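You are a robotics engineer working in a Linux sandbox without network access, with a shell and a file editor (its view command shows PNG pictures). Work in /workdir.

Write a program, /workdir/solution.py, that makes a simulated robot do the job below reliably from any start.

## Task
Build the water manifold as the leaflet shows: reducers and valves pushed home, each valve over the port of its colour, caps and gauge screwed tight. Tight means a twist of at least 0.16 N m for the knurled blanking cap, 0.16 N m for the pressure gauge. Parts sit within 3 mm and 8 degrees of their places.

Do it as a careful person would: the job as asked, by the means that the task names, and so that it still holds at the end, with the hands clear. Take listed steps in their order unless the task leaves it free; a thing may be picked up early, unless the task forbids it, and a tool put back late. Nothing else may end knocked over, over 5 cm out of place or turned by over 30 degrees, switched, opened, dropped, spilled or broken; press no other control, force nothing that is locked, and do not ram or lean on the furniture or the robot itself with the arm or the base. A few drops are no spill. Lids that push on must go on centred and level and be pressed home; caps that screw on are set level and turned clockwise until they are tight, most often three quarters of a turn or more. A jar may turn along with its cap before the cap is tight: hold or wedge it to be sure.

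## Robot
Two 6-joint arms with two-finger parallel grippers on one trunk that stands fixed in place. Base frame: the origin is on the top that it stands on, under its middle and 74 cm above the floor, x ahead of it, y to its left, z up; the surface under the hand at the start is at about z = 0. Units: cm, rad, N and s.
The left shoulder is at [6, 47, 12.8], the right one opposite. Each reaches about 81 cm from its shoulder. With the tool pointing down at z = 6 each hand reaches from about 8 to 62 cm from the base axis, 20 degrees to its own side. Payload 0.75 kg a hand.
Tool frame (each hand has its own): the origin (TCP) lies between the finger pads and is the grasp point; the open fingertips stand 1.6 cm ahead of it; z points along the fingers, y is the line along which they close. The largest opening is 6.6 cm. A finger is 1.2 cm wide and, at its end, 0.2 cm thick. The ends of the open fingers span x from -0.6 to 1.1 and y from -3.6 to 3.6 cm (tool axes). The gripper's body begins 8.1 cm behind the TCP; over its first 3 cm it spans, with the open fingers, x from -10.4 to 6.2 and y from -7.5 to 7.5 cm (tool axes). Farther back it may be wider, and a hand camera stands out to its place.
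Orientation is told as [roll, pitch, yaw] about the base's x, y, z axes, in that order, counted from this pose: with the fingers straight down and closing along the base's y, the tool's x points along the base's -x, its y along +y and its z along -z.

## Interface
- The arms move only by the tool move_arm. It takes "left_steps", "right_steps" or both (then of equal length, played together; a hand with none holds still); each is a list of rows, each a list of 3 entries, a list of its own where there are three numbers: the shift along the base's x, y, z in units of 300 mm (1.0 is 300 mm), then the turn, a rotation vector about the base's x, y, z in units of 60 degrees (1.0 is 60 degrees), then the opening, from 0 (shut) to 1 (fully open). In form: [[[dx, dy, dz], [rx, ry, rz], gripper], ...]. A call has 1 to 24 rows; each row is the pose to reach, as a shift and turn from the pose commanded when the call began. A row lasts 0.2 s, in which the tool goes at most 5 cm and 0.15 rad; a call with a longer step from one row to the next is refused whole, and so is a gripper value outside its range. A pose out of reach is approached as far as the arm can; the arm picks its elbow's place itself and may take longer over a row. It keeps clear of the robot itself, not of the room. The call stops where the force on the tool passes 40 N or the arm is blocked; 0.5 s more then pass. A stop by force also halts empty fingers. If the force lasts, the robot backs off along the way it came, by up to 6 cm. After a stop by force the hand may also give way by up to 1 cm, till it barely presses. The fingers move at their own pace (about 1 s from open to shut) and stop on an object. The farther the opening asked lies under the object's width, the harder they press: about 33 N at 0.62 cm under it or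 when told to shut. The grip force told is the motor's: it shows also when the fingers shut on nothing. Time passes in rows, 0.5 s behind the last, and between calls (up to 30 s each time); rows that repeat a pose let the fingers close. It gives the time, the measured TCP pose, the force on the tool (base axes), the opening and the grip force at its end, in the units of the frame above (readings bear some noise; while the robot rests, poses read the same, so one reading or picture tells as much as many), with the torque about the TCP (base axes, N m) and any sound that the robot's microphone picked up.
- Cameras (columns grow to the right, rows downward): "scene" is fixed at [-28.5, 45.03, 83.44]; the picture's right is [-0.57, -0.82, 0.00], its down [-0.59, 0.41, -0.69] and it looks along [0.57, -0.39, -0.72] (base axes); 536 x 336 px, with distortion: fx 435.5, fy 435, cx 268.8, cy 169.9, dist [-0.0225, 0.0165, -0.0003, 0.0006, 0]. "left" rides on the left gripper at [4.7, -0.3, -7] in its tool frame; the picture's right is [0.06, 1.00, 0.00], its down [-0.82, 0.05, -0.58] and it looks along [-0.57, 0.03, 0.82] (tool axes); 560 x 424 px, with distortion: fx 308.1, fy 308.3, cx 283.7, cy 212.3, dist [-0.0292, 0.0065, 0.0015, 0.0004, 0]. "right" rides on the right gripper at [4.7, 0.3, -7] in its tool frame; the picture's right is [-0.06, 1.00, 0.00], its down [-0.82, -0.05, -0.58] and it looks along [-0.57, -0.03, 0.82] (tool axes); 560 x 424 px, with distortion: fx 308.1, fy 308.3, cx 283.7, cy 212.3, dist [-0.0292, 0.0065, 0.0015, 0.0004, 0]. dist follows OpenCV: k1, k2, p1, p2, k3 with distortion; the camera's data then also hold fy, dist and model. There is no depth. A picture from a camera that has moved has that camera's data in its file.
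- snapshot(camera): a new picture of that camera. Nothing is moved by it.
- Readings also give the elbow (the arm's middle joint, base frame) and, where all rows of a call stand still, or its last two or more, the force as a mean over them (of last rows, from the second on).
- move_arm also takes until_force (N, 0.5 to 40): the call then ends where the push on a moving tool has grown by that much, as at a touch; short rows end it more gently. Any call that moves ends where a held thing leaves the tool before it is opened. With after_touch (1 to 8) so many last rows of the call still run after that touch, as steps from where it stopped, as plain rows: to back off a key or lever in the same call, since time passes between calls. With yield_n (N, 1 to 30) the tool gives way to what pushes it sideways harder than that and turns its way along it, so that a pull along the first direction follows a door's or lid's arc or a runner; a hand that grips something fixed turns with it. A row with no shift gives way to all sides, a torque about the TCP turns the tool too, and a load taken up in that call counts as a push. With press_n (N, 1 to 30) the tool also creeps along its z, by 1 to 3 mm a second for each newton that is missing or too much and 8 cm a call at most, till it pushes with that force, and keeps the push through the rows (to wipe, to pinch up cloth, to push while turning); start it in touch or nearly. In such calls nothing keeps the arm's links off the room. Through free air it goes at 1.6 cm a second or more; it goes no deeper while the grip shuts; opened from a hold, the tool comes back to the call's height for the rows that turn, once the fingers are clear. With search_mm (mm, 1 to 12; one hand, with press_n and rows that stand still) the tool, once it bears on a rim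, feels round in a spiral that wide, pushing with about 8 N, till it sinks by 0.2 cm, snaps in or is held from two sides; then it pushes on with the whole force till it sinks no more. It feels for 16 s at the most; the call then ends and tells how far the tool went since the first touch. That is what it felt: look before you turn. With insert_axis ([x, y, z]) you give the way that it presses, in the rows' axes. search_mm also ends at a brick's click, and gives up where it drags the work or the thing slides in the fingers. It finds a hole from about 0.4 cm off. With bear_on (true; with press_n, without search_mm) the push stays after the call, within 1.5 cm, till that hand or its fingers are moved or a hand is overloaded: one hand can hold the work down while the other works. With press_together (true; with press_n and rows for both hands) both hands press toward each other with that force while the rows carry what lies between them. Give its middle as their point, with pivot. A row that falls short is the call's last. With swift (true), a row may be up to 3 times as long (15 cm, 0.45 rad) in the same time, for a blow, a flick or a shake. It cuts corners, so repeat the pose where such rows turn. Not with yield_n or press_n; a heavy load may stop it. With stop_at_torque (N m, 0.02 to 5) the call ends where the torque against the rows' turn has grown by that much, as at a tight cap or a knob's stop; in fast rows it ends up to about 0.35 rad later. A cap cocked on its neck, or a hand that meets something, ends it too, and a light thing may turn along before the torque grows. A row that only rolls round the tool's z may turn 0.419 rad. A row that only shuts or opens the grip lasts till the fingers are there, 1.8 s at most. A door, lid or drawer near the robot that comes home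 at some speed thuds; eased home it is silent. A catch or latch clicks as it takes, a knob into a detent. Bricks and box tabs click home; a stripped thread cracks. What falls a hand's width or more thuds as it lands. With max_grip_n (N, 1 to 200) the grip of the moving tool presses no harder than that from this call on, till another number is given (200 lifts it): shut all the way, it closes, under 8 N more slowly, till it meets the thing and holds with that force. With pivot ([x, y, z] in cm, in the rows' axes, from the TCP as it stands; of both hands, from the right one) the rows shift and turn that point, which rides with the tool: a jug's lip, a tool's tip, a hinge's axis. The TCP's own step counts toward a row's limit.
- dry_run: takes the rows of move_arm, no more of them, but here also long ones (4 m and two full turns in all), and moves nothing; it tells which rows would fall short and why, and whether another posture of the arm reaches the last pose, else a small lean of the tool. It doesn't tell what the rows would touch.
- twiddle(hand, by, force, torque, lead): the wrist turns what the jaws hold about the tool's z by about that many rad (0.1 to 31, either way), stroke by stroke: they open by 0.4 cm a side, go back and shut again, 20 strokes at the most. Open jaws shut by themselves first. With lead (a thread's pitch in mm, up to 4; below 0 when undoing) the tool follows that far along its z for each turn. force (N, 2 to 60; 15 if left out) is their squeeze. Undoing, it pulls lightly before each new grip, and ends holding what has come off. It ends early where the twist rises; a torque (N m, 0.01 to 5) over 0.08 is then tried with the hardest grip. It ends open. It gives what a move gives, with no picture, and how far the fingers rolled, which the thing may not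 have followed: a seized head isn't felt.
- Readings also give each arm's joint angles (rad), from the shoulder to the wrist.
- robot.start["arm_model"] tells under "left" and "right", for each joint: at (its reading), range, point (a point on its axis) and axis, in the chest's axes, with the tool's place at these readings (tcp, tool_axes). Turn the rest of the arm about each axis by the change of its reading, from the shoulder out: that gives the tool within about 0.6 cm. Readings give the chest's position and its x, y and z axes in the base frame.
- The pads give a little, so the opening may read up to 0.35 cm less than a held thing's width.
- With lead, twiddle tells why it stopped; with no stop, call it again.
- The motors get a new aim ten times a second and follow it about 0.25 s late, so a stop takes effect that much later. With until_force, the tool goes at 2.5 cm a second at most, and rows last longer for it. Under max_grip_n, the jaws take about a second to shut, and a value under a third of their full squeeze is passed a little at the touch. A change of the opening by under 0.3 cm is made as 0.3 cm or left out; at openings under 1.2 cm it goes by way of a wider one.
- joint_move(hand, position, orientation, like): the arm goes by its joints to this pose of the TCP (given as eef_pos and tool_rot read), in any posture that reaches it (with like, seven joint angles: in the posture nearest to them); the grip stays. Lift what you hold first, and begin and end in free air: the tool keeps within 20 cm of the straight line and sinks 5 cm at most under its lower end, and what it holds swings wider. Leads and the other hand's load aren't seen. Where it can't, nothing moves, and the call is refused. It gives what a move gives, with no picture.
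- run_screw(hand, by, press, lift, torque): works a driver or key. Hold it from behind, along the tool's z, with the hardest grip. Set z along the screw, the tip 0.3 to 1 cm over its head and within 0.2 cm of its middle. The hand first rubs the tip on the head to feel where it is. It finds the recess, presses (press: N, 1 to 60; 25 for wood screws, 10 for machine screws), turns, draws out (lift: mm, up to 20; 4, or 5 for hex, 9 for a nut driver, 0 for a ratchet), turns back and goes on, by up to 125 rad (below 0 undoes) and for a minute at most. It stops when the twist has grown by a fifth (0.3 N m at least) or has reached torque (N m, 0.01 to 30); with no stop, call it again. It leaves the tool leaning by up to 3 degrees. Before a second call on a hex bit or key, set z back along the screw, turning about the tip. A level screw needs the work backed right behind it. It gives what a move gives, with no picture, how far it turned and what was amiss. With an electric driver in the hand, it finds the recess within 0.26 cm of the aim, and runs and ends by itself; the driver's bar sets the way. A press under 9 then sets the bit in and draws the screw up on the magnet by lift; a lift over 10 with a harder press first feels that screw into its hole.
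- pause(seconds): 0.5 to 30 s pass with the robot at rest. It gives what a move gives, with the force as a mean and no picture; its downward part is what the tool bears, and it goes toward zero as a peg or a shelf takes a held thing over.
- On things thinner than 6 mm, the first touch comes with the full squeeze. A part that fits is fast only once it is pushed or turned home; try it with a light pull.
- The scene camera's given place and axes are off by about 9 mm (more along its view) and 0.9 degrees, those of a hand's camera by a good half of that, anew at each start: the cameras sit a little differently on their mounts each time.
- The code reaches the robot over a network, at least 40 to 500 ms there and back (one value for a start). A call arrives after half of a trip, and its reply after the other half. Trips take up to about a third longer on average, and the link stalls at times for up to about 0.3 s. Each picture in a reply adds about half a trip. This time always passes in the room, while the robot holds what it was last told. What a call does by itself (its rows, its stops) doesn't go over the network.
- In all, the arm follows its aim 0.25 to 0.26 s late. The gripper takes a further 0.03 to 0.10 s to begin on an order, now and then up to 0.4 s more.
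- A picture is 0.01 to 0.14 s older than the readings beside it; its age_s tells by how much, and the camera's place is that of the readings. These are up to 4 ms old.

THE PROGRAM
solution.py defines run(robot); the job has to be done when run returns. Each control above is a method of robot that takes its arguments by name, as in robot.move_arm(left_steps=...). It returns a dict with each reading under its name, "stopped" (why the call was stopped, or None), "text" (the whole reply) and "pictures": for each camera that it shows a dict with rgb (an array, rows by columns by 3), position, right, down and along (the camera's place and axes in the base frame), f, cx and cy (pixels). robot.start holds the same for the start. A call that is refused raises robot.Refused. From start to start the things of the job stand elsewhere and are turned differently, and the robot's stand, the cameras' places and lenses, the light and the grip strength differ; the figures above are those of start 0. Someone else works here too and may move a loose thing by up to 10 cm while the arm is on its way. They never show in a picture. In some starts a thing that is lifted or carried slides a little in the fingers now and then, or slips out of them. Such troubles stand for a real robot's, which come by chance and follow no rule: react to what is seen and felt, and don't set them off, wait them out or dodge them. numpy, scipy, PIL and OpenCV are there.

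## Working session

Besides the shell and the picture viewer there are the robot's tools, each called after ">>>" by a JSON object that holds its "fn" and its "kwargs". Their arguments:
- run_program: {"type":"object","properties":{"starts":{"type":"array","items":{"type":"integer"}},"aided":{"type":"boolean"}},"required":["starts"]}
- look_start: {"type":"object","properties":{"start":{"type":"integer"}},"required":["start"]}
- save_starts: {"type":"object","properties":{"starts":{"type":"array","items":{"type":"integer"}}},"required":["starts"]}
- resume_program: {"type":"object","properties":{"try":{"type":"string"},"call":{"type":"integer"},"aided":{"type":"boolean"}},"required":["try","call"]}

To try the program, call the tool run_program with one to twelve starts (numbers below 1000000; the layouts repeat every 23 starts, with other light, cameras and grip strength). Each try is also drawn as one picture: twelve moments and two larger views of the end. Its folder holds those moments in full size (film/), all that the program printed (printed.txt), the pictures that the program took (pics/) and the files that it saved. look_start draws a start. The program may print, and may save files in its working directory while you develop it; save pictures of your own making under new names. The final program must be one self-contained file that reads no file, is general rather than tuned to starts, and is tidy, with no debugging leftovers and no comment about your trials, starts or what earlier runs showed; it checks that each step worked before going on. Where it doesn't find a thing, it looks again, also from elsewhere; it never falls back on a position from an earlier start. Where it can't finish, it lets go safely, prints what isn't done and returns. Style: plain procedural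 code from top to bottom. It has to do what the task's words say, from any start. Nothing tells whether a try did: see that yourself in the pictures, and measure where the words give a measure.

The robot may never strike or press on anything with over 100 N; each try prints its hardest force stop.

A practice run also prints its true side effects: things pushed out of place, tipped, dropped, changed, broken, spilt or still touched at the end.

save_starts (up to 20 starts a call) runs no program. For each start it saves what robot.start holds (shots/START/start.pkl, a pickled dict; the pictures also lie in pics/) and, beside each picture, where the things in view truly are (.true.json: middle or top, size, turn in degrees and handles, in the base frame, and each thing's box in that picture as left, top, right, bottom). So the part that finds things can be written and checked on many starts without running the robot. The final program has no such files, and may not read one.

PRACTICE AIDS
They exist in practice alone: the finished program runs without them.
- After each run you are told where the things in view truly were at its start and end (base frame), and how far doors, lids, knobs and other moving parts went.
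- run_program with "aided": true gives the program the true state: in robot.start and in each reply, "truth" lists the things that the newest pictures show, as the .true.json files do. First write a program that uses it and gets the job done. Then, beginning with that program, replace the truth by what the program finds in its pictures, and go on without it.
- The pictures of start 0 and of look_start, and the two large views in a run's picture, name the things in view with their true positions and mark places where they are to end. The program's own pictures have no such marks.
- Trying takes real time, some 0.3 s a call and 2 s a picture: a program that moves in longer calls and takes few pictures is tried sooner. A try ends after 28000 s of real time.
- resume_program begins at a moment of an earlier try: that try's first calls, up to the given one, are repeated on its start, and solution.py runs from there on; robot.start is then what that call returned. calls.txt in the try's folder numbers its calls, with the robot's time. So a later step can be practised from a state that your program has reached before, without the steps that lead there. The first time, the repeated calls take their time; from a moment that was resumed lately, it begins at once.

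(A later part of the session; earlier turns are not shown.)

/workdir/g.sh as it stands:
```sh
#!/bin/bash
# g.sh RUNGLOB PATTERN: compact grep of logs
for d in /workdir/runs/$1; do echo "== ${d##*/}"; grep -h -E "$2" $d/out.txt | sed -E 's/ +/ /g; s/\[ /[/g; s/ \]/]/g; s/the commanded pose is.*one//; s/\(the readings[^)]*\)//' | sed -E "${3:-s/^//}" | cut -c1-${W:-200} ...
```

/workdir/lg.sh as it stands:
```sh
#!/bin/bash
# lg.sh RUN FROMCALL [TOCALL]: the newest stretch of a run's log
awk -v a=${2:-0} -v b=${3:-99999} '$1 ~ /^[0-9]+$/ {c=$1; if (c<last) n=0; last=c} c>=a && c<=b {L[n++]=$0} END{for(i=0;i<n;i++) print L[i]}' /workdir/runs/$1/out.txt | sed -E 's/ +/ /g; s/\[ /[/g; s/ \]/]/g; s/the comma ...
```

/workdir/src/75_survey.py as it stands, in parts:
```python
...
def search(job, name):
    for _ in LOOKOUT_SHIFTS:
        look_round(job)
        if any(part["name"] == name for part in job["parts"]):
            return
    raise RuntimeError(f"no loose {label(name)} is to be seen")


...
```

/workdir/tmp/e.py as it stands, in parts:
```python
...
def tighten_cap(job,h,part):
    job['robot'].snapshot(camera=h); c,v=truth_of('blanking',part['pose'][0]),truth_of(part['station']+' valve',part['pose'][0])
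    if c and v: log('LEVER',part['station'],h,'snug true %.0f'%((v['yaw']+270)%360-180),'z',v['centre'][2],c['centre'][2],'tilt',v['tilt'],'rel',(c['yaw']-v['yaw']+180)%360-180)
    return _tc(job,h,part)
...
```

```bash
cd /workdir && for s in 24 25 27 28 29 33 34 35 37 39; do ./g.sh "042_start$s" 'PEAK|LEVER.*snug' 's/^ ?[0-9]+ [0-9.]+ //; s/z [0-9. ]+tilt [0-9]+//; s/LEVER //; s/snug true//; s/PEAK/P/' | tr '\n' ';' | sed -E 's/;(blue|green|yellow|red)/\n\1/g'; echo; done
```

```text
== 042_start24
blue left  -7  rel 83.0;P 0.083 left [-11. -12. 11.] -132.0 rel 73.0
blue left  -48  rel 74.0;P 0.091 left [-11. -13. 11.] -177.0 rel 68.0
blue left  -96  rel 69.0;P 0.145 left [-13. -10. 8.] 139.0 rel 68.0;P 0.302 left [-13. -20. 15.] 131.0 rel 69.0
green left  -5  rel 170.0;P 0.199 left [-14. -9. 8.] -120.0 rel 159.0;P 0.175 left [-13. -17. 16.] -126.0 rel 153.0;P 0.026 left [-5. 6. -1.] -126.0 rel 153.0
green left  -56  rel 153.0;P 0.198 left [-14. -6. 3.] -171.0 rel 153.0;P -0.131 left [-5. 12. -0.] -170.0 rel 154.0;P -0.066 left [-6. 8. 0.] -178.0 rel 153.0
green left  -104  rel 153.0;P 0.126 left [-11. -13. 12.] 121.0 rel 154.0;P -0.130 left [-5. 8. 0.] 121.0 rel 153.0;P -0.024 left [-7. 11. -1.] 112.0 rel 154.0
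green left  -175  rel 154.0;P 0.186 left [-18. -1. 10.] 60.0 rel 153.0;P 0.068 left [-21. -5. 9.] 48.0 rel 153.0;P 0.008 left [-3. 6. 1.] 47.0 rel 154.0
green left  120  rel 154.0;P 0.195 left [-16. -4. 2.] 10.0 rel 153.0;P -0.124 left [-6. 12. -0.] 11.0 rel 153.0;P -0.064 left [-5. 10. -0.] 4.0 rel 154.0
green left  77  rel 153.0;P 0.178 left [-14. -6. 15.] -51.0 rel 154.0;P 0.055 left [-5. 10. 1.] -61.0 rel 153.0;P 0.023 left [-6. 9. 0.] -62.0 rel 154.0
green left  10  rel 154.0;P 0.161 left [-18. -0. 6.] -119.0 rel 153.0;P -0.038 left [-6. 12. -6.] -132.0 rel 154.0;P 0.010 left [-5. 9. -5.] -133.0 rel 154.0
green left  -61  rel 154.0;P 0.145 left [-14. -6. 8.] -177.0 rel 153.0;P -0.098 left [-5. 8. -4.] 178.0 rel 153.0;P -0.029 left [-6. 9. -5.] 171.0 rel 153.0
green left  -121  rel 154.0;P 0.119 left [-16. -3. 4.] 119.0 rel 153.0
green left  -155  rel 153.0;P 0.126 left [-10. -16. 16.] 71.0 rel 153.0;P -0.104 left [-4. 8. -4.] 64.0 rel 154.0;P -0.009 left [-5. 10. -5.] 60.0 rel 154.0
green left  131  rel 154.0;P 0.111 left [-14. -6. 5.] 0.0 rel 153.0
green left  83  rel 154.0;P 0.193 left [-13. -12. 9.] -35.0 rel 153.0;P -0.096 left [-6. 10. 0.] -37.0 rel 154.0;P -0.014 left [-5. 10. 0.] -38.0 rel 153.0
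green left  33  rel 154.0;P 0.227 left [-18. -1. 4.] -96.0 rel 154.0;P -0.065 left [-7. 12. 0.] -103.0 rel 153.0;P -0.008 left [-6. 10. 0.] -107.0 rel 153.0
yellow right  -7  rel 112.0;P 0.231 right [18. -0. 10.] -119.0 rel 96.0;P -0.115 right [-3. -7. -0.] -119.0 rel 96.0;P -0.121 right [-1. -3. 0.] -126.0 rel 96.0
red right  -9  rel -33.0;P 0.191 right [16. -8. 10.] -126.0 rel -47.0;P 0.217 right [22. -3. 14.] -133.0 rel -48.0;P 0.016 right [0. -1. -0.] -133.0 rel -48.0;
== 042_start25
blue left  -162  rel 71.0;P 0.224 left [-15. -6. 5.] 79.0 rel 58.0;P 0.252 left [-17. -15. 17.] 69.0 rel 57.0
green left  -3  rel -156.0;P 0.279 left [-15. -5. 6.] -116.0 rel -172.0
yellow right  -2  rel 3.0;P 0.153 right [12. -12. 5.] -116.0 rel -10.0;P -0.029 right [4. 9. 4.] -116.0 rel -11.0;P -0.088 right [5. 8. 5.] -125.0 rel -11.0
yellow right  -58  rel -10.0;P 0.177 right [14. -12. 10.] 179.0 rel -11.0;P -0.112 right [2. 6. 3.] 177.0 rel -10.0;P -0.088 right [5. 11. 6.] 167.0 rel -10.0
yellow right  -126  rel -11.0;P 0.224 right [14. -8. 6.] 120.0 rel -11.0;P -0.044 right [5. 9. 4.] 120.0 rel -11.0;P -0.089 right [4. 10. 5.] 109.0 rel -10.0
red right  -5  rel 94.0;P 0.233 right [13. -10. 7.] -118.0 rel 78.0;P -0.110 right [-0. -1. -1.] -124.0 rel 75.0;P -0.015 right [-0. 1. -0.] -126.0 rel 75.0;
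== 042_start27
blue left  -8  rel -16.0;P 0.083 left [-13. -8. 6.] -136.0 rel -21.0
blue left  -54  rel -21.0;P 0.250 left [-10. -12. 10.] -165.0 rel -28.0
green left  -9  rel 106.0;P 0.210 left [-14. -8. 9.] -128.0 rel 94.0;P 0.230 left [-16. -14. 12.] -134.0 rel 94.0;P -0.141 left [0. -1. 0.] -134.0 rel 93.0
yellow left  -11  rel -137.0;P 0.236 left [-15. -7. 7.] -118.0 rel -155.0;P 0.258 left [-14. -17. 16.] -126.0 rel -155.0
red left  -8  rel 56.0;P 0.153 left [-17. 0. 7.] -121.0 rel 46.0;P -0.086 left [-0. 1. 0.] -122.0 rel 46.0;P -0.071 left [0. 0. 0.] -133.0 rel 46.0
red left  -63  rel 46.0;P 0.263 left [-13. -10. 9.] 177.0 rel 41.0;
== 042_start28
blue left  -10  rel -157.0;P 0.172 left [-10. -10. 8.] -139.0 rel -162.0;P 0.295 left [-14. -18. 12.] -145.0 rel -172.0
green left  -5  rel 76.0;P 0.135 left [-12. -12. 13.] -124.0 rel 62.0;P 0.330 left [-12. -20. 15.] -139.0 rel 62.0
yellow left  -3  rel -147.0;P 0.176 left [-12. -11. 8.] -119.0 rel -161.0;P 0.204 left [-15. -16. 15.] -124.0 rel -162.0;P 0.003 left [-2. 4. -3.] -124.0 rel -162.0
yellow left  -53  rel -162.0;P 0.152 left [-13. -10. 12.] -176.0 rel -163.0;P 0.265 left [-18. -14. 11.] 173.0 rel -163.0
red left  -3  rel 20.0;P 0.243 left [-17. -5. 4.] -122.0 rel 6.0;
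== 042_start29
blue left  -5  rel -50.0;P 0.120 left [-15. -7. 5.] -125.0 rel -62.0
blue left  -44  rel -62.0;P 0.163 left [-14. -8. 8.] -164.0 rel -67.0;P 0.221 left [-17. -16. 14.] -172.0 rel -66.0;P -0.052 left [2. -4. 2.] -173.0 rel -66.0
green left  -5  rel -86.0;P 0.164 left [-11. -11. 13.] -129.0 rel -96.0;P -0.055 left [0. 0. 0.] -130.0 rel -99.0;P -0.035 left [1. -3. 0.] -140.0 rel -100.0
green left  -69  rel -101.0;P 0.249 left [-16. -8. 6.] 180.0 rel -104.0
yellow right  -6  rel 30.0;P 0.186 right [15. -8. 10.] -114.0 rel 15.0;P -0.134 right [2. 5. 2.] -115.0 rel 15.0;P -0.069 right [6. 12. 7.] -124.0 rel 15.0
yellow right  -49  rel 15.0;P 0.161 right [10. -14. 6.] 177.0 rel 15.0;P -0.105 right [5. 11. 6.] 176.0 rel 15.0;P -0.054 right [5. 9. 5.] 167.0 rel 15.0
yellow right  -125  rel 15.0;P 0.225 right [18. -0. 10.] 114.0 rel 15.0;P -0.099 right [2. 5. 2.] 114.0 rel 15.0;P -0.130 right [5. 9. 5.] 104.0 rel 15.0
red right  -5  rel 131.0;P 0.233 right [14. -7. 10.] -118.0 rel 114.0;P -0.038 right [-3. -3. -0.] -122.0 rel 113.0;P -0.014 right [-1. -3. 0.] -122.0 rel 112.0;
== 042_start33
blue left  -168  rel 112.0;P 0.195 left [-13. -11. 12.] 79.0 rel 98.0;P 0.161 left [-16. -13. 10.] 67.0 rel 95.0;P 0.079 left [-24. -11. 13.] 65.0 rel 95.0
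blue left  123  rel 95.0;P 0.175 left [-14. -6. 7.] -6.0 rel 96.0;P 0.269 left [-17. -16. 16.] -15.0 rel 96.0
green left  -7  rel -139.0;P 0.212 left [-16. -8. 9.] -121.0 rel -156.0;P 0.189 left [-17. -14. 15.] -134.0 rel -156.0;P -0.028 left [0. -2. 0.] -135.0 rel -156.0
yellow left  -6  rel 76.0;P 0.218 left [-14. -10. 10.] -117.0 rel 61.0;P -0.131 left [-2. 4. -2.] -126.0 rel 61.0;P -0.051 left [0. -0. -1.] -130.0 rel 61.0
red right  -5  rel 126.0;P 0.236 right [11. -14. 8.] -117.0 rel 109.0;P -0.135 right [0. 1. -0.] -117.0 rel 109.0;P -0.076 right [2. 6. 0.] -124.0 rel 109.0;
== 042_start34
blue left  -7  rel 33.0;P 0.217 left [-12. -10. 14.] -114.0 rel 16.0;P 0.308 left [-18. -15. 13.] -122.0 rel 15.0
green right  -2  rel -53.0;P 0.291 right [14. -11. 5.] -116.0 rel -69.0
yellow right  -167  rel 54.0;P 0.238 right [18. -1. 12.] 84.0 rel 42.0;P 0.144 right [23. 1. 14.] 75.0 rel 42.0;P -0.045 right [2. 5. 4.] 74.0 rel 43.0
red right  -9  rel -83.0;P 0.172 right [15. -7. 5.] -119.0 rel -96.0;P 0.363 right [20. -6. 12.] -130.0 rel -96.0;
== 042_start35
blue left  -3  rel 129.0;P 0.162 left [-10. -12. 10.] -110.0 rel 114.0;P 0.408 left [-15. -18. 13.] -118.0 rel 113.0
green left  0  rel -45.0;P 0.208 left [-10. -16. 17.] -117.0 rel -61.0;P 0.223 left [-15. -17. 13.] -125.0 rel -60.0;P -0.088 left [-2. 2. -1.] -125.0 rel -60.0
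yellow left  -10  rel -44.0;P 0.200 left [-16. -3. 11.] -122.0 rel -60.0;P -0.111 left [-6. 10. -0.] -124.0 rel -60.0;P -0.071 left [-5. 10. 0.] -135.0 rel -60.0
yellow left  -66  rel -60.0;P 0.259 left [-18. -3. 1.] 172.0 rel -60.0
red right  -5  rel 153.0;P 0.203 right [16. -4. 9.] -118.0 rel 133.0;P -0.148 right [2. 1. 0.] -119.0 rel 134.0;P -0.104 right [-3. -5. -1.] -127.0 rel 133.0
red right  -53  rel 134.0;P 0.224 right [16. -8. 4.] -165.0 rel 133.0;P -0.153 right [1. 2. 2.] -166.0 rel 134.0;P -0.077 right [1. 2. 2.] -169.0 rel 134.0;
== 042_start37
blue left  -5  rel 3.0;P 0.240 left [-12. -8. 9.] -121.0 rel -5.0
green left  -123  rel 17.0;P 0.077 left [-13. -9. 12.] 110.0 rel 9.0
green left  -169  rel 10.0;P 0.153 left [-14. -9. 11.] 67.0 rel 3.0;P 0.291 left [-16. -16. 16.] 56.0 rel 1.0
yellow left  -6  rel 6.0;P 0.186 left [-16. -3. 12.] -124.0 rel -10.0;P 0.203 left [-15. -17. 14.] -130.0 rel -10.0;P 0.002 left [-1. 0. -0.] -130.0 rel -10.0
yellow left  -56  rel -10.0;P 0.180 left [-13. -8. 8.] -172.0 rel -10.0;P 0.070 left [1. -3. 0.] 175.0 rel -10.0;P -0.029 left [2. -5. 2.] 174.0 rel -9.0
yellow left  -116  rel -10.0;P 0.242 left [-16. -4. 6.] 123.0 rel -10.0
red left  -7  rel -170.0;P 0.236 left [-19. 1. 2.] -117.0 rel 174.0;P -0.140 left [6. -12. 7.] -117.0 rel 174.0;P -0.068 left [6. -13. 7.] -126.0 rel 175.0;
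== 042_start39
blue left  -158  rel 92.0;P 0.200 left [-12. -9. 18.] 77.0 rel 83.0;P 0.179 left [-16. -14. 12.] 67.0 rel 77.0;P 0.122 left [-24. -12. 10.] 61.0 rel 77.0
blue left  144  rel 77.0;P 0.230 left [-15. -7. 6.] 15.0 rel 77.0;P 0.324 left [-16. -16. 14.] 10.0 rel 77.0
green left  -6  rel -66.0;P 0.178 left [-14. -9. 12.] -123.0 rel -83.0;P 0.315 left [-18. -15. 16.] -138.0 rel -83.0
yellow left  -11  rel -127.0;P 0.164 left [-15. -11. 12.] -124.0 rel -142.0;P 0.110 left [0. -1. 0.] -133.0 rel -142.0;P -0.003 left [0. -1. 1.] -133.0 rel -142.0
yellow left  -61  rel -142.0;P 0.233 left [-14. -9. 10.] 174.0 rel -141.0;P -0.115 left [-0. 0. 1.] 173.0 rel -141.0;P -0.083 left [-0. 0. -1.] 164.0 rel -141.0
red right  -5  rel -130.0;P 0.128 right [14. -10. 10.] -128.0 rel -141.0;P -0.074 right [0. -0. 0.] -129.0 rel -141.0;P -0.090 right [-0. -0. 0.] -138.0 rel -142.0
red right  -70  rel -141.0;P 0.188 right [14. -9. 12.] 158.0 rel -142.0;P -0.058 right [-1. 0. -1.] 157.0 rel -142.0;P -0.071 right [-1. -2. 0.] 145.0 rel -142.0
red right  -149  rel -142.0;P 0.226 right [16. -6. 8.] 85.0 rel -146.0;P -0.085 right [-2. -4. -0.] 86.0 rel -147.0;P -0.082 right [1. 2. 0.] 77.0 rel -147.0;
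```

```bash
cd /workdir; cat src/10_arm.py
```

```text
import functools
import itertools

import cv2
import numpy as np
from scipy.optimize import least_squares
from scipy.spatial.transform import Rotation

# ---------------------------------------------------------------- kinematics

SIDE = {"left": 1, "right": -1}
OTHER = {"left": "right", "right": "left"}
UP = np.array([0.0, 0.0, 1.0])
TOOL_DOWN = np.diag([-1.0, 1.0, -1.0])
FLANGE = np.array([[0.0, 0.0, 1.0], [0.0, 1.0, 0.0], [-1.0, 0.0, 0.0]])
UPPER_ARM, ELBOW_OFFSET, FOREARM, HAND = 30.0, 5.955, 30.0, 19.98
JOINT_LOW = np.array([-2.9, -1.6, 0.42, -2.0, 0.25, -2.95])
JOINT_HIGH = np.array([2.9, 1.15, 2.9, 2.0, 2.13, 2.95])
FULL_OPENING = 6.6
SHOULDER, ROLL = np.eye(6)[[1, 5]]
FRICTION = np.array([0.3, 0.0, 1.4, 0.11, 0.28, 0.04])  # N m a joint; the shoulder's grows with the arm's reach
SOFTNESS = np.radians([0.3, 0.35, 0.3, 1.6, 0.8, 3.0])  # rad per N m, within the friction
LOAD_SOFTNESS = np.radians([0.85, 0.22, 0.16, 0.9, 1.3, 6.0])  # and beyond it
SAG = np.radians([0.0, 0.0, 0.0, 0.0, 1.2, 0.0])


def turn(vector):
    return cv2.Rodrigues(np.asarray(vector, float))[0]


def turn_x(angle):
    return turn([angle, 0, 0])


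def turn_y(angle):
    return turn([0, angle, 0])


def turn_z(angle):
    return turn([0, 0, angle])


def turn_vector(rot):
    return cv2.Rodrigues(np.ascontiguousarray(rot))[0].ravel()


def unit(vector):
    vector = np.asarray(vector, float)
    return vector / (np.linalg.norm(vector, axis=-1, keepdims=True) + 1e-12)


def frame(z, x):
    """Axes with this z, and with x as near to this x as can be."""
    z = unit(z)
    x = unit(x - z * np.dot(z, x))
    return np.c_[x, np.cross(z, x), z]


def chain(outer, inner):
    """The pose `inner`, which is told in the frame `outer`."""
    return outer[0] + outer[1] @ inner[0], outer[1] @ inner[1]


def reverse(pose):
    return -pose[1].T @ pose[0], pose[1].T


def backed(pose, distance):
    """A tool pose drawn back along its fingers."""
    return pose[0] - distance * pose[1][:, 2], pose[1]


def shoulder(hand):
    return np.array([6.0, 47.0 * SIDE[hand], 12.8])


def links(hand, q):
    """Elbow, wrist, TCP, tool axes and joint axes at the six joint angles."""
    sign = -SIDE[hand]
    upper = turn_z(sign * q[0]) @ turn_y(q[1])
    elbow = shoulder(hand) + upper @ [ELBOW_OFFSET, 0, UPPER_ARM]
    fore = upper @ turn_y(q[2] - np.pi / 2)
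    wrist = elbow + FOREARM * fore[:, 0]
    bent = fore @ turn_x(sign * q[3]) @ turn_y(q[4])
    rot = bent @ turn_x(sign * q[5]) @ FLANGE
    axes = np.array([sign * UP, upper[:, 1], upper[:, 1], sign * fore[:, 0], bent[:, 1], sign * bent[:, 0]])
    return elbow, wrist, wrist + HAND * rot[:, 2], rot, axes


def forward(hand, q):
    return links(hand, q)[2:4]


def inverse(hand, pos, rot):
    """Joint angles (elbow up, wrist bent down) for a pose; the arm stretches toward one that is too far."""
    sign = -SIDE[hand]
    wrist = pos - HAND * rot[:, 2] - shoulder(hand)
    upper, skew = np.hypot(ELBOW_OFFSET, UPPER_ARM), np.arctan2(ELBOW_OFFSET, UPPER_ARM)
    bend = np.arccos(np.clip((wrist @ wrist - upper**2 - FOREARM**2) / (2 * upper * FOREARM), -1, 1))
    waist = np.arctan2(wrist[1], wrist[0])
    lift = np.arctan2(np.hypot(wrist[0], wrist[1]), wrist[2]) - skew
    lift -= np.arctan2(FOREARM * np.sin(bend), upper + FOREARM * np.cos(bend))
    m = (turn_z(waist) @ turn_y(lift + bend + skew - np.pi / 2)).T @ rot @ FLANGE.T
    return np.array([sign * waist, lift, bend + skew, sign * np.arctan2(m[1, 0], -m[2, 0]),
                     np.arccos(np.clip(m[0, 0], -1, 1)), sign * np.arctan2(m[0, 1], m[0, 2])])


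def read_pose(reply, hand):
    rot = Rotation.from_euler("xyz", reply[hand + "_tool_rot"]).as_matrix() @ TOOL_DOWN
    return np.array(reply[hand + "_eef_pos"], float), rot


def joints(job, hand):
    """True joint angles: the readings plus the calibrated offsets."""
    return np.delete(job["reply"][hand + "_joint angles"], 2) + job[hand]["offset"]


def tool_pose(job, hand):
    return forward(hand, joints(job, hand))


def room_to_foot(hand, pos, rot):
    """How much nearer to the arm's own foot the robot would let the gripper's body come, at most."""
    body = pos - 8.4 * rot[:, 2]
    return np.linalg.norm(body - np.r_[shoulder(hand)[:2], np.clip(body[2], 0, 5.6)]) - 18.3


def joints_for(hand, pos, rot):
    """Joint angles for a pose, or None where the arm can't take it."""
    q = inverse(hand, np.asarray(pos, float), rot)
    return q if np.all(q > JOINT_LOW) and np.all(q < JOINT_HIGH) and room_to_foot(hand, pos, rot) > 0 else None


def joint_lag(job, hand):
    """How far each joint stands off its motor's aim, and how much of that friction alone can hold."""
    elbow, wrist, _, _, axes = links(hand, joints(job, hand))
    force, moment = job["reply"][hand + "_contact_force"], job["reply"][hand + "_moment"]
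    levers = (wrist - [shoulder(hand), shoulder(hand), elbow]) / 100
    reach = np.hypot(*levers[0, :2])
    torque = np.r_[np.cross(axes[:3], levers) @ force, axes[3:] @ moment] - 1.75 * reach * SHOULDER
    friction = FRICTION + 5.0 * reach * SHOULDER
    held = np.clip(torque, -friction, friction)
    return SOFTNESS * held + LOAD_SOFTNESS * (torque - held), SOFTNESS * friction


# ---------------------------------------------------------------- moving


def send(job, hand, rows, **options):
    job["reply"] = job["robot"].move_arm(**{hand + "_steps": rows}, **options)
    job["heard"] += str(job["reply"].get("heard") or "")
    return job["reply"]


def row(job, hand, shift=(0, 0, 0), spin=(0, 0, 0)):
    return [[float(v) / 30 for v in shift], [float(v) / (np.pi / 3) for v in spin], job[hand]["opening"] / FULL_OPENING]


def motor_aim(job, hand):
    return joints(job, hand) - joint_lag(job, hand)[0]


def rows_through(job, hand, start, aims):
    """Rows that take the motors' aim from start through these true joint angles."""
    offset = job[hand]["offset"] + SAG
    pos0, rot0 = forward(hand, start - offset)
    poses = [forward(hand, q - offset) for q in aims]
    return [row(job, hand, pos - pos0, turn_vector(rot @ rot0.T)) for pos, rot in poses]


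def steps_between(hand, start, goal, stride=3.5):
    """Joint angles from start to goal, each a permitted row after the one before."""
    poses = [forward(hand, q) for q in np.linspace(start, goal, 9)]
    longest = max(max(np.linalg.norm(b[0] - a[0]) / stride, np.linalg.norm(turn_vector(b[1] @ a[1].T)) / 0.11)
                  for a, b in zip(poses, poses[1:]))
    return list(np.linspace(start, goal, int(8 * longest) + 2)[1:])


def follow(job, hand, waypoints, stride=3.5):
    """Take the motors' aim through joint-space waypoints."""
    aims, last = [], joints(job, hand)
    for q in waypoints:
        aims += steps_between(hand, last, q, stride)
        last = q
    aims.append(last)
    while aims:
        start = motor_aim(job, hand)
        aims = steps_between(hand, start, aims[0], 4.5) + aims[1:]
        if send(job, hand, rows_through(job, hand, start, aims[:24]))["stopped"]:
            raise RuntimeError(f"the {hand} arm was stopped: {job['reply']['stopped']}")
        aims = aims[24:]


def nudge(job, hand, goal):
    """A short move in which each joint that has to turn is aimed past its friction."""
    start, (lag, band) = joints(job, hand), joint_lag(job, hand)
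    lag, way = np.clip(lag, -1.3 * band, 1.3 * band), np.sign(goal - start)
    slack = np.maximum(band + way * lag, 0) * np.clip(abs(goal - start) / np.radians(0.12), 0, 1)
    follow(job, hand, [q - lag + way * slack for q in steps_between(hand, start, goal, 1.0)], 4.5)


def pose_error(hand, q, pos, rot):
    """How far the tool is off a pose: sideways counts in full, height and turn for less."""
    at, axes = forward(hand, q)
    return np.r_[(at - pos) * [1, 1, 0.5], 7 * turn_vector(axes @ rot.T)]


def easy_goal(hand, start, pos, rot, tolerance):
    """Joint angles for a pose nearby that leave the shoulder and elbow, which stick, alone where that will do."""
    goal = inverse(hand, pos, rot)
    slopes = np.array([pose_error(hand, goal + 1e-4 * step, pos, rot) for step in np.eye(6)]).T / 1e-4
    for still in ([1, 2], [1], [2]):
        free, change = np.delete(np.arange(6), still), np.zeros(6)
        change[still] = (start - goal)[still]
        change[free] = np.linalg.lstsq(slopes[:, free], -slopes @ change, rcond=None)[0]
        if np.linalg.norm(slopes @ change) < min(0.7 * tolerance, 0.15):
            return goal + change
    return goal


def settle(job, hand, pos, rot, tolerance=0.13, tries=7):
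    """Bring the tool straight to a pose nearby, to within the tolerance (cm) if it can; tells how far off it is."""
    for left in range(tries, -1, -1):
        off = np.linalg.norm(pose_error(hand, joints(job, hand), pos, rot))
        if off < tolerance or left == 0:
            return off
        nudge(job, hand, easy_goal(hand, joints(job, hand), pos, rot, tolerance))


def slide(job, hand, shift, tolerance=0.8):
    pos, rot = tool_pose(job, hand)
    return settle(job, hand, pos + shift, rot, tolerance, 3)


def relax(job, hand):
    """Stop pushing: leave each motor no more lag than its joint's friction holds."""
    lag, band = joint_lag(job, hand)
    if np.any(abs(lag) > 1.2 * band):
        follow(job, hand, [joints(job, hand) - np.clip(lag, -0.7 * band, 0.7 * band)])


def pushing(job, hand, q, force, rolled=0.0):
    """The motors' aim at which a tool that is held at these joint angles pushes with this force, rolled clockwise."""
    elbow, wrist, pos, _, axes = links(hand, q)
    torque = np.cross(axes, (pos - [shoulder(hand), shoulder(hand), elbow, wrist, wrist, wrist]) / 100) @ force
    return q + LOAD_SOFTNESS * torque + joint_lag(job, hand)[1] * np.clip(torque, -1, 1) - SIDE[hand] * rolled * ROLL


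def strain(job, hand, aims):
    """Take the motors' aim through these joint angles, a row each, while the work holds the tool; False if stopped."""
    start = motor_aim(job, hand)
    aims = steps_between(hand, start, aims[0], 1.0) + list(aims[1:])
    for first in range(0, len(aims), 24):
        if send(job, hand, rows_through(job, hand, aims[first - 1] if first else start, aims[first:first + 24]))["stopped"]:
            return False
    return True


def set_opening(job, hand, opening):
    job[hand]["opening"] = float(np.clip(opening, 0, FULL_OPENING))
    return send(job, hand, [row(job, hand)])[hand + "_grip_width"]


def roll(job, hand, angle, step, **options):
    """Turn the last joint alone, clockwise as seen from behind the tool where the angle is positive."""
    count = max(int(np.ceil(abs(angle) / step)), 1)
    axis = forward(hand, motor_aim(job, hand) - job[hand]["offset"] - SAG)[1][:, 2]
    return send(job, hand, [row(job, hand, spin=axis * angle * (k + 1) / count) for k in range(count)], **options)


def twist(job, hand):
    """The torque with which the work resists a clockwise roll."""
    return -float(np.dot(job["reply"][hand + "_moment"], tool_pose(job, hand)[1][:, 2]))
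```

```bash
cd /workdir && W=190 ./lg.sh 042_start32 1322 1385; sed -n 1326,1362p runs/042_start32/calls.txt | cut -c1-220
```

```text
1322 2308.7 settle left [27.76 6.19 16.9] -> 0.129 [2] tcp [27.81 6.13 17.09] z [0. -0.] q5 2.74 F [-1 0 -5] tw -0.01 w 4.82 
1323 2309.9 grip left 3.200 -> True [1] tcp [27.97 6.12 17.15] z [0. -0.] q5 2.74 F [4 -10 0] tw 0.02 w 3.13 
1324 2311.1 strain left 1rows -> True [1] tcp [27.95 6.15 17.09] z [0. -0.] q5 2.74 F [-1 3 12] tw -0.03 w 3.13 
1325 2311.1 reply: stopped in row 2 (left hand): the torque grew by the amount asked; 
1325 2312.1 roll left 2.750 0.115 stop_at_torque=0.060 -> STOP:stopped in row 2 (left hand): the torque grew by the amount asked; the commanded pose is n [1] tcp [27.92 6.01 17.13] z [0. -0.
1326 2313.4 strain left 3rows -> True [1] tcp [27.88 6. 17.13] z [0. -0.] q5 2.64 F [3 -9 14] tw 0.22 w 3.13 
1331 2317.3 steady_twist left -> 0.166 [5] tcp [27.86 6.04 17.16] z [0. -0.] q5 2.63 F [1 -5 11] tw 0.14 w 3.13 
1332 2317.3 LEVER green left snug true -141 z 13.2 15.6 tilt 1 rel 81.0
1332 2317.3 > tighten_cap left cap[27.8 6.2 15.6]
1332 2317.3 > wedge_and_twist left cap[27.8 6.2 15.6]
1332 2317.3 > take_hold left cap[27.8 6.2 15.6] 0.600
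1335 2321.2 roll left 2.026 0.400 -> ok [1] tcp [27.63 6.17 17.04] z [-0.01 0.01] q5 0.60 F [-7 13 -5] tw 0.04 w 4.82 
1338 2324.2 settle left [27.76 6.19 16.9] -> 0.116 [3] tcp [27.82 6.11 16.98] z [-0. 0.01] q5 0.60 F [-7 12 -5] tw -0.02 w 4.82 
1339 2325.4 grip left 3.200 -> True [1] tcp [27.83 6.12 16.98] z [-0.01 0.] q5 0.60 F [-3 4 0] tw 0.01 w 3.13 
1340 2329.6 strain left 18rows -> True [1] tcp [28.14 6.02 16.93] z [-0. -0.] q5 -0.15 F [-19 1 4] tw 0.37 w 3.13 
1345 2333.4 steady_twist left -> 0.177 [5] tcp [28.14 6.03 16.9] z [-0. 0.] q5 -0.18 F [-17 -1 5] tw 0.15 w 3.13 
1346 2333.4 PEAK 0.177 left [-17. -1. 5.] 98.0 rel 81.0
1347 2333.4 reply: stopped in row 6 (left hand): the arm was blocked; 
1347 2335.2 strain left 6rows -> False [1] tcp [28.07 6.04 16.84] z [0.02 -0.] q5 -0.24 F [6 -11 7] tw -0.21 w 3.13 
1352 2339.1 steady_twist left -> -0.163 [5] tcp [28.07 6.02 16.85] z [0.02 -0.] q5 -0.23 F [4 -10 5] tw -0.18 w 3.13 
1353 2339.1 PEAK -0.163 left [4. -10. 5.] 94.0 rel 82.0
1354 2339.1 reply: stopped in row 11 (left hand): the arm was blocked; 
1354 2341.9 strain left 6rows -> False [1] tcp [28.04 6.04 16.83] z [0.01 0.] q5 -0.40 F [6 -12 7] tw -0.07 w 3.13 
1359 2345.7 steady_twist left -> -0.053 [5] tcp [28.02 6.06 16.86] z [0.01 0.] q5 -0.40 F [5 -9 6] tw -0.00 w 3.13 
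1360 2345.7 PEAK -0.053 left [5. -9. 6.] 87.0 rel 82.0
1361 2349.0 strain left 6rows -> True [1] tcp [28.01 6.15 16.75] z [-0.01 0.01] q5 -0.68 F [-4 9 3] tw 0.11 w 3.13 
1361 2349.0 > withdraw left 4.800 4
1364 2352.7 settle left [28. 6.1 20.75] 1.500 3 -> 0.054 [1] tcp [28.04 6.08 20.74] z [-0.01 0.] q5 -0.68 F [-8 14 -8] tw 0.01 w 4.82 
1364 2352.7 < wedge_and_twist False
1364 2352.7 < tighten_cap False
1364 2352.7 > take_hold left cap[27.8 6.2 15.6] 2.750
1373 2368.1 settle left [27.76 6.19 16.9] -> 0.087 [6] tcp [27.71 6.15 16.85] z [-0. 0.] q5 2.74 F [3 -7 -1] tw 0.02 w 4.82 
1374 2369.2 grip left 3.200 -> True [1] tcp [27.79 6.2 16.94] z [-0. -0.] q5 2.74 F [0 2 0] tw -0.00 w 3.13 
1375 2370.2 strain left 1rows -> True [1] tcp [27.8 6.25 16.86] z [0. 0.] q5 2.74 F [7 -11 14] tw 0.06 w 3.13 
1376 2370.2 reply: stopped in row 3 (left hand): the torque grew by the amount asked; 
1376 2371.2 roll left 2.750 0.115 stop_at_torque=0.060 -> STOP:stopped in row 3 (left hand): the torque grew by the amount asked; the commanded pose is n [1] tcp [27.77 6.23 16.86] z [0. 0.]
1377 2372.6 strain left 3rows -> True [1] tcp [27.83 6.21 16.92] z [-0. -0.] q5 2.63 F [-6 10 1] tw 0.19 w 3.13 
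1382 2376.5 steady_twist left -> 0.158 [5] tcp [27.84 6.19 16.88] z [-0. -0.] q5 2.63 F [-1 -2 9] tw 0.15 w 3.13 
1383 2376.5 LEVER green left snug true 159 z 13.2 15.6 tilt 1 rel 82.0
1383 2376.5 > tighten_cap left cap[27.8 6.2 15.6]
1383 2376.5 > wedge_and_twist left cap[27.8 6.2 15.6]
1383 2376.5 > take_hold left cap[27.8 6.2 15.6] 0.600
1326 2313.4 s move_arm
1327 2314.2 s move_arm
1328 2315.0 s move_arm
1329 2315.8 s move_arm
1330 2316.5 s move_arm
1331 2317.3 s move_arm
1332 2317.4 s snapshot
1333 2318.4 s move_arm
1334 2319.4 s move_arm
1335 2321.2 s move_arm
1336 2322.2 s move_arm
1337 2323.2 s move_arm
1338 2324.2 s move_arm
1339 2325.4 s move_arm
1340 2329.6 s move_arm
1341 2330.3 s move_arm
1342 2331.1 s move_arm
1343 2331.9 s move_arm
1344 2332.6 s move_arm
1345 2333.4 s move_arm
1346 2333.5 s snapshot
1347 2335.2 s move_arm
1348 2336.0 s move_arm
1349 2336.8 s move_arm
1350 2337.5 s move_arm
1351 2338.3 s move_arm
1352 2339.1 s move_arm
1353 2339.2 s snapshot
1354 2341.9 s move_arm
1355 2342.6 s move_arm
1356 2343.4 s move_arm
1357 2344.2 s move_arm
1358 2344.9 s move_arm
1359 2345.7 s move_arm
1360 2345.8 s snapshot
1361 2349.0 s move_arm
1362 2350.0 s move_arm
```

```bash
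cd /workdir && cat > tmp/pk.py <<'E'
import re,glob,sys,numpy as np
rows=[]
for d in sorted(glob.glob('/workdir/runs/'+sys.argv[1])):
    L=open(d+'/out.txt').read().split('\n'); first=None; key=None; n=0; imm=None
    for l in L:
        m=re.search(r'LEVER (\w+) (\w+) snug true (\S+).*rel (\S+)',l)
        if m:
            if key!=m.group(1): key=m.group(1); first=float(m.group(4)); n=0
            prev=float(m.group(4)); stage=0; n+=1
        m=re.search(r'strain \w+ (\d+)rows -> (\w+).*q5 (\S+) F \[(.*?)\] tw (\S+)',l)
        if m: imm=(float(m.group(5)),m.group(2),m.group(4))
        m=re.search(r'PEAK (\S+) (\w+) \[.*\] (\S+) rel (\S+)',l)
        if m:
            stage+=1
            if stage==1: rows.append((d[-2:],key,n,m.group(2),imm[0],float(m.group(1)),(first-float(m.group(4))+180)%360-180,(prev-float(m.group(4))+180)%360-180,imm[2]))
for r in rows:
    if r[2]==1: print(*r)
a=np.array([(r[4],r[5],r[6]) for r in rows if r[2]==1]); print(np.corrcoef(a.T).round(2),a.mean(0),a.std(0)); print(np.polyfit(a[:,2],a[:,0],1))
b=np.array([(r[4],r[5],r[6]) for r in rows if r[2]>1]); print(b.mean(0),b.std(0),np.percentile(b[:,0],[0,10,25,50,90]))
E
python tmp/pk.py '042_*'
```

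```text
24 blue 1 left 0.25 0.083 10.0 10.0 -10 -11  11
24 green 1 left 0.29 0.199 11.0 11.0 -15  -9   9
24 yellow 1 right 0.34 0.231 16.0 16.0 19  0  9
24 red 1 right 0.33 0.191 14.0 14.0 16 -6  9
25 blue 1 left 0.33 0.224 13.0 13.0 -16  -6   3
25 green 1 left 0.39 0.279 16.0 16.0 -17  -5   6
25 yellow 1 right 0.27 0.153 13.0 13.0  12 -13   3
25 red 1 right 0.33 0.233 16.0 16.0  12 -11   6
27 blue 1 left 0.2 0.083 5.0 5.0 -12  -8   5
27 green 1 left 0.36 0.21 12.0 12.0 -14  -8   8
27 yellow 1 left 0.34 0.236 18.0 18.0 -12 -11   8
27 red 1 left 0.29 0.153 10.0 10.0 -19   2   6
28 blue 1 left 0.23 0.172 5.0 5.0 -10 -10   6
28 green 1 left 0.25 0.135 14.0 14.0 -12 -13  12
28 yellow 1 left 0.27 0.176 14.0 14.0 -13 -10   8
28 red 1 left 0.33 0.243 14.0 14.0 -16  -5   3
29 blue 1 left 0.24 0.12 12.0 12.0 -15  -6   5
29 green 1 left 0.29 0.164 10.0 10.0 -12 -11  13
29 yellow 1 right 0.39 0.186 15.0 15.0 14 -9 10
29 red 1 right 0.33 0.233 17.0 17.0  12 -12   8
32 blue 1 left 0.32 0.247 19.0 19.0 -17  -4   4
32 green 1 left 0.19 0.052 18.0 18.0 -16  -3   7
33 blue 1 left 0.29 0.195 14.0 14.0 -13 -12  11
33 green 1 left 0.32 0.212 17.0 17.0 -16  -7   8
33 yellow 1 left 0.29 0.218 15.0 15.0 -15  -8   8
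33 red 1 right 0.39 0.236 17.0 17.0  10 -15   7
34 blue 1 left 0.32 0.217 17.0 17.0 -12 -11  14
34 green 1 right 0.42 0.291 16.0 16.0  12 -14   2
34 yellow 1 right 0.41 0.238 12.0 12.0 16 -2 10
34 red 1 right 0.32 0.172 13.0 13.0 15 -7  3
35 blue 1 left 0.31 0.162 15.0 15.0 -10 -13  10
35 green 1 left 0.3 0.208 16.0 16.0 -10 -18  17
35 yellow 1 left 0.39 0.2 16.0 16.0 -15  -8  12
35 red 1 right 0.38 0.203 20.0 20.0 16 -6  6
37 blue 1 left 0.29 0.24 8.0 8.0 -13  -8   8
37 green 1 left 0.19 0.077 8.0 8.0 -14 -10  11
37 yellow 1 left 0.29 0.186 16.0 16.0 -17  -3  11
37 red 1 left 0.35 0.236 16.0 16.0 -20   3   1
39 blue 1 left 0.35 0.2 9.0 9.0 -15  -8  16
39 green 1 left 0.33 0.178 17.0 17.0 -15  -8  12
39 yellow 1 left 0.35 0.164 15.0 15.0 -15  -8   9
39 red 1 right 0.19 0.128 11.0 11.0  14 -11  10
40 blue 1 left 0.29 0.248 13.0 13.0 -15  -7   3
40 green 1 left 0.27 0.183 18.0 18.0 -16  -4   8
40 yellow 1 left 0.33 0.206 9.0 9.0 -13  -7  14
40 red 1 right 0.27 0.133 7.0 7.0  12 -15   6
[[1.   0.78 0.46]
 [0.78 1.   0.41]
 [0.46 0.41 1.  ]] [ 0.30869565  0.18986957 13.63043478] [0.05678367 0.05199398 3.60771333]
[0.0072285  0.21016811]
[ 0.29333333  0.15742857 15.95238095] [0.06891449 0.05401344 1.69432827] [0.16  0.192 0.245 0.29  0.4  ]
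```

```bash
cd /workdir && W=200 ./lg.sh 042_start32 175 250 | grep -E 'enter|mouth|nudge|locate|settle' | cut -c1-200 | head -50; echo; W=200 ./lg.sh 042_start40 575 612 | grep -E 'enter|mouth|nudge|locate|settle|grip' | head -30
```

```text
 201 406.2 locate gauge sure 0.32 at [6.28 -15.46 1.59] moved [-0.32 0.74 -0.01] [0. 0. 0.] tilt 0.0 yaw 0.0 | err [-0.12 -0.16 -0.31] tilt 43 yaw -125.0
 239 474.5 locate gauge sure 0.60 at [6.65 -16.02 1.57] moved [-0.15 0.18 -0.03] [0. 0. 0.] tilt 0.0 yaw 0.0 | err [0.25 -0.72 -0.33] tilt 43 yaw -125.0
 240 476.2 settle right [6.65 -16.02 12.] 1.000 -> 0.482 [0] tcp [6.3 -16.33 11.94] z [0.01 0.01] q5 -0.52 F [0 2 4] tw -0.03 w 6.55 
 241 478.4 settle right [6.65 -16.02 5.6] 0.300 -> 0.119 [1] tcp [6.61 -16.04 5.8] z [-0. 0.] q5 -0.55 F [-1 2 6] tw 0.05 w 6.55 
 242 478.4 locate gauge sure 0.42 at [6.59 -15.86 1.61] moved [-0.06 0.16 0.04] [0. 0. 0.] tilt 0.0 yaw -0.0 | err [0.19 -0.56 -0.29] tilt 43 yaw -125.0
 244 481.5 settle right [6.59 -15.86 3.04] -> 0.057 [2] tcp [6.57 -15.83 3.06] z [0. 0.01] q5 -0.54 F [1 1 5] tw -0.08 w 6.55 
 246 484.8 settle right [6.57 -15.83 6.06] 0.800 3 -> 0.448 [1] tcp [6.7 -15.43 6.34] z [0. 0.02] q5 -0.55 F [-1 0 -9] tw 0.00 w 4.90 
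 247 486.7 settle right [6.7 -15.43 11.34] 1.500 3 -> 0.146 [1] tcp [6.7 -15.57 11.23] z [0. 0.02] q5 -0.55 F [0 1 -8] tw 0.01 w 4.90 
 248 486.7 locate gauge sure 0.56 at [6.52 -15.31 9.98] moved [-0.26 0.07 -0.19] [0.2 -18.8 0.] tilt 19.5 yaw 1.5 | err [0.02 -0.31 -0.12] tilt 43 yaw -125.0
 248 486.7 > enter right stud
 250 492.2 locate gauge sure 0.91 at [26.84 -17.85 14.67] moved [-0.36 -0.04 -0.08] [1.7 -20.7 1.4] tilt 39.3 yaw -115.1 | err [-0.06 0.25 -0.03] tilt 42 yaw 116.0
 250 492.2 mouth stud [27.88 -14.83 6.22] [-0.03 0.01 0.02]

 575 1069.7 nudge [23.47 17.62 17.23] tcp [23.69 17.75 17.83] z [0.05 -0.02] q5 1.09 F [-1 5 13] tw -0.06 w 2.53 
 576 1070.7 nudge [23.47 17.61 17.25] tcp [23.63 17.71 17.89] z [0.06 -0.01] q5 1.10 F [-2 8 12] tw -0.03 w 2.53 
 578 1073.3 settle left [23.49 17.7 20.81] 0.800 3 -> 0.242 [1] tcp [23.35 17.54 20.81] z [0.04 0.01] q5 1.10 F [-4 10 0] tw 0.03 w 2.53 
 580 1074.6 locate blue sure 0.79 at [22.5 20.02 20.6] moved [0.11 0.01 -0.05] [-0.3 4.2 1.1] tilt 3.9 yaw 178.4 | err [0.17 -0.36 0.04] tilt 3 yaw -92.0
 580 1074.6 locate reducer plugged sure 0.73 at [23.18 17.65 8.67] moved [0.01 -0.03 -0.03] [0.2 0.6 -0.] tilt 0.7 yaw 179.5 | err [0.18 -0.35 -0.03] tilt 0 yaw -110.0
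 580 1074.6 mouth blue [23.22 17.63 12.37] [0.05 -0.04 -0.03]
 584 1081.9 settle left [23.1 17.88 18.29] 0.110 8 -> 0.093 [3] tcp [23.18 17.91 18.22] z [0.12 -0.] q5 1.17 F [1 -4 4] tw 0.01 w 2.53 
 585 1083.1 nudge [23.09 17.9 17.2] tcp [23.35 17.95 17.8] z [0.14 -0.01] q5 1.19 F [2 -2 15] tw -0.06 w 2.53 
 586 1084.1 nudge [23.11 17.86 17.25] tcp [23.32 17.94 17.78] z [0.13 -0.01] q5 1.19 F [1 4 6] tw 0.05 w 2.53 
 587 1085.1 nudge [23.11 17.86 17.25] tcp [23.37 17.92 17.87] z [0.13 -0.01] q5 1.18 F [-1 7 11] tw 0.04 w 2.53 
 588 1086.2 nudge [23.1 17.88 17.19] tcp [23.42 17.95 17.75] z [0.13 -0.01] q5 1.18 F [2 -1 24] tw -0.05 w 2.53 
 590 1088.8 settle left [23.18 17.78 20.82] 0.800 3 -> 0.238 [1] tcp [23.19 17.57 20.84] z [0.12 -0.01] q5 1.17 F [-2 4 0] tw -0.02 w 2.53 
 592 1090.0 locate blue sure 0.77 at [22.39 20.16 20.75] moved [0.1 0.01 -0.06] [-0.1 4. 1.] tilt 3.7 yaw 178.1 | err [0.16 -0.42 0.08] tilt 3 yaw -92.0
 592 1090.0 locate reducer plugged sure 0.75 at [23.17 17.64 8.66] moved [0.01 -0.04 -0.04] [0.1 0.9 0.] tilt 0.9 yaw 179.5 | err [0.17 -0.36 -0.04] tilt 0 yaw -110.0
 592 1090.0 mouth blue [23.23 17.63 12.36] [0.06 -0.04 -0.04]
 594 1095.7 settle left [23.04 17.38 18.22] 0.110 8 -> 0.068 [1] tcp [23.07 17.39 18.14] z [0.19 0.] q5 1.26 F [0 -2 5] tw -0.00 w 2.53 
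 595 1097.0 nudge [23.03 17.39 17.13] tcp [23.22 17.49 17.78] z [0.21 -0.01] q5 1.27 F [0 0 21] tw -0.02 w 2.53 
 596 1098.0 nudge [23.04 17.37 17.13] tcp [23.18 17.47 17.77] z [0.21 -0.01] q5 1.27 F [0 4 6] tw -0.06 w 2.53 
 597 1099.0 nudge [23.04 17.37 17.13] tcp [23.24 17.46 17.79] z [0.2 -0.01] q5 1.27 F [-1 8 13] tw -0.07 w 2.53 
 598 1100.0 nudge [23.04 17.36 17.17] tcp [23.25 17.44 17.77] z [0.2 -0.01] q5 1.26 F [-1 6 11] tw -0.05 w 2.53 
 600 1102.6 settle left [23.27 17.39 20.83] 0.800 3 -> 0.324 [1] tcp [23.06 17.25 20.6] z [0.18 0.01] q5 1.24 F [-3 5 0] tw 0.03 w 2.53 
 602 1103.8 locate blue sure 0.73 at [22.54 20.21 20.83] moved [0.04 0.01 -0.04] [-0.3 1.8 0.7] tilt 1.5 yaw 179.1 | err [0.21 -0.38 0.04] tilt 1 yaw -91.0
 602 1103.8 locate reducer plugged sure 0.81 at [23.14 17.7 8.78] moved [-0.03 0.02 0.08] [0.7 0.6 -0.] tilt 0.9 yaw 179.5 | err [0.14 -0.3 0.08] tilt 0 yaw -110.0
 602 1103.8 mouth blue [23.18 17.65 12.48] [0.01 -0.03 0.08]
 607 1112.1 settle left [22.7 17.65 18.3] 0.110 8 -> 0.106 [4] tcp [22.61 17.65 18.3] z [0.23 -0.] q5 1.31 F [-2 7 0] tw -0.02 w 2.53 
 608 1113.3 nudge [22.7 17.65 17.2] tcp [22.59 17.43 17.83] z [0.22 -0.01] q5 1.31 F [0 -4 15] tw 0.01 w 2.53 
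 609 1114.3 nudge [22.7 17.66 17.21] tcp [22.55 17.47 17.85] z [0.23 -0.03] q5 1.32 F [0 -4 16] tw -0.01 w 2.53 
 610 1115.3 nudge [22.71 17.64 17.21] tcp [22.55 17.48 17.83] z [0.23 -0.02] q5 1.32 F [-4 3 9] tw 0.05 w 2.53 
 611 1116.3 nudge [22.71 17.64 17.23] tcp [22.56 17.46 17.82] z [0.23 -0.02] q5 1.31 F [-4 5 13] tw 0.04 w 2.53 
```

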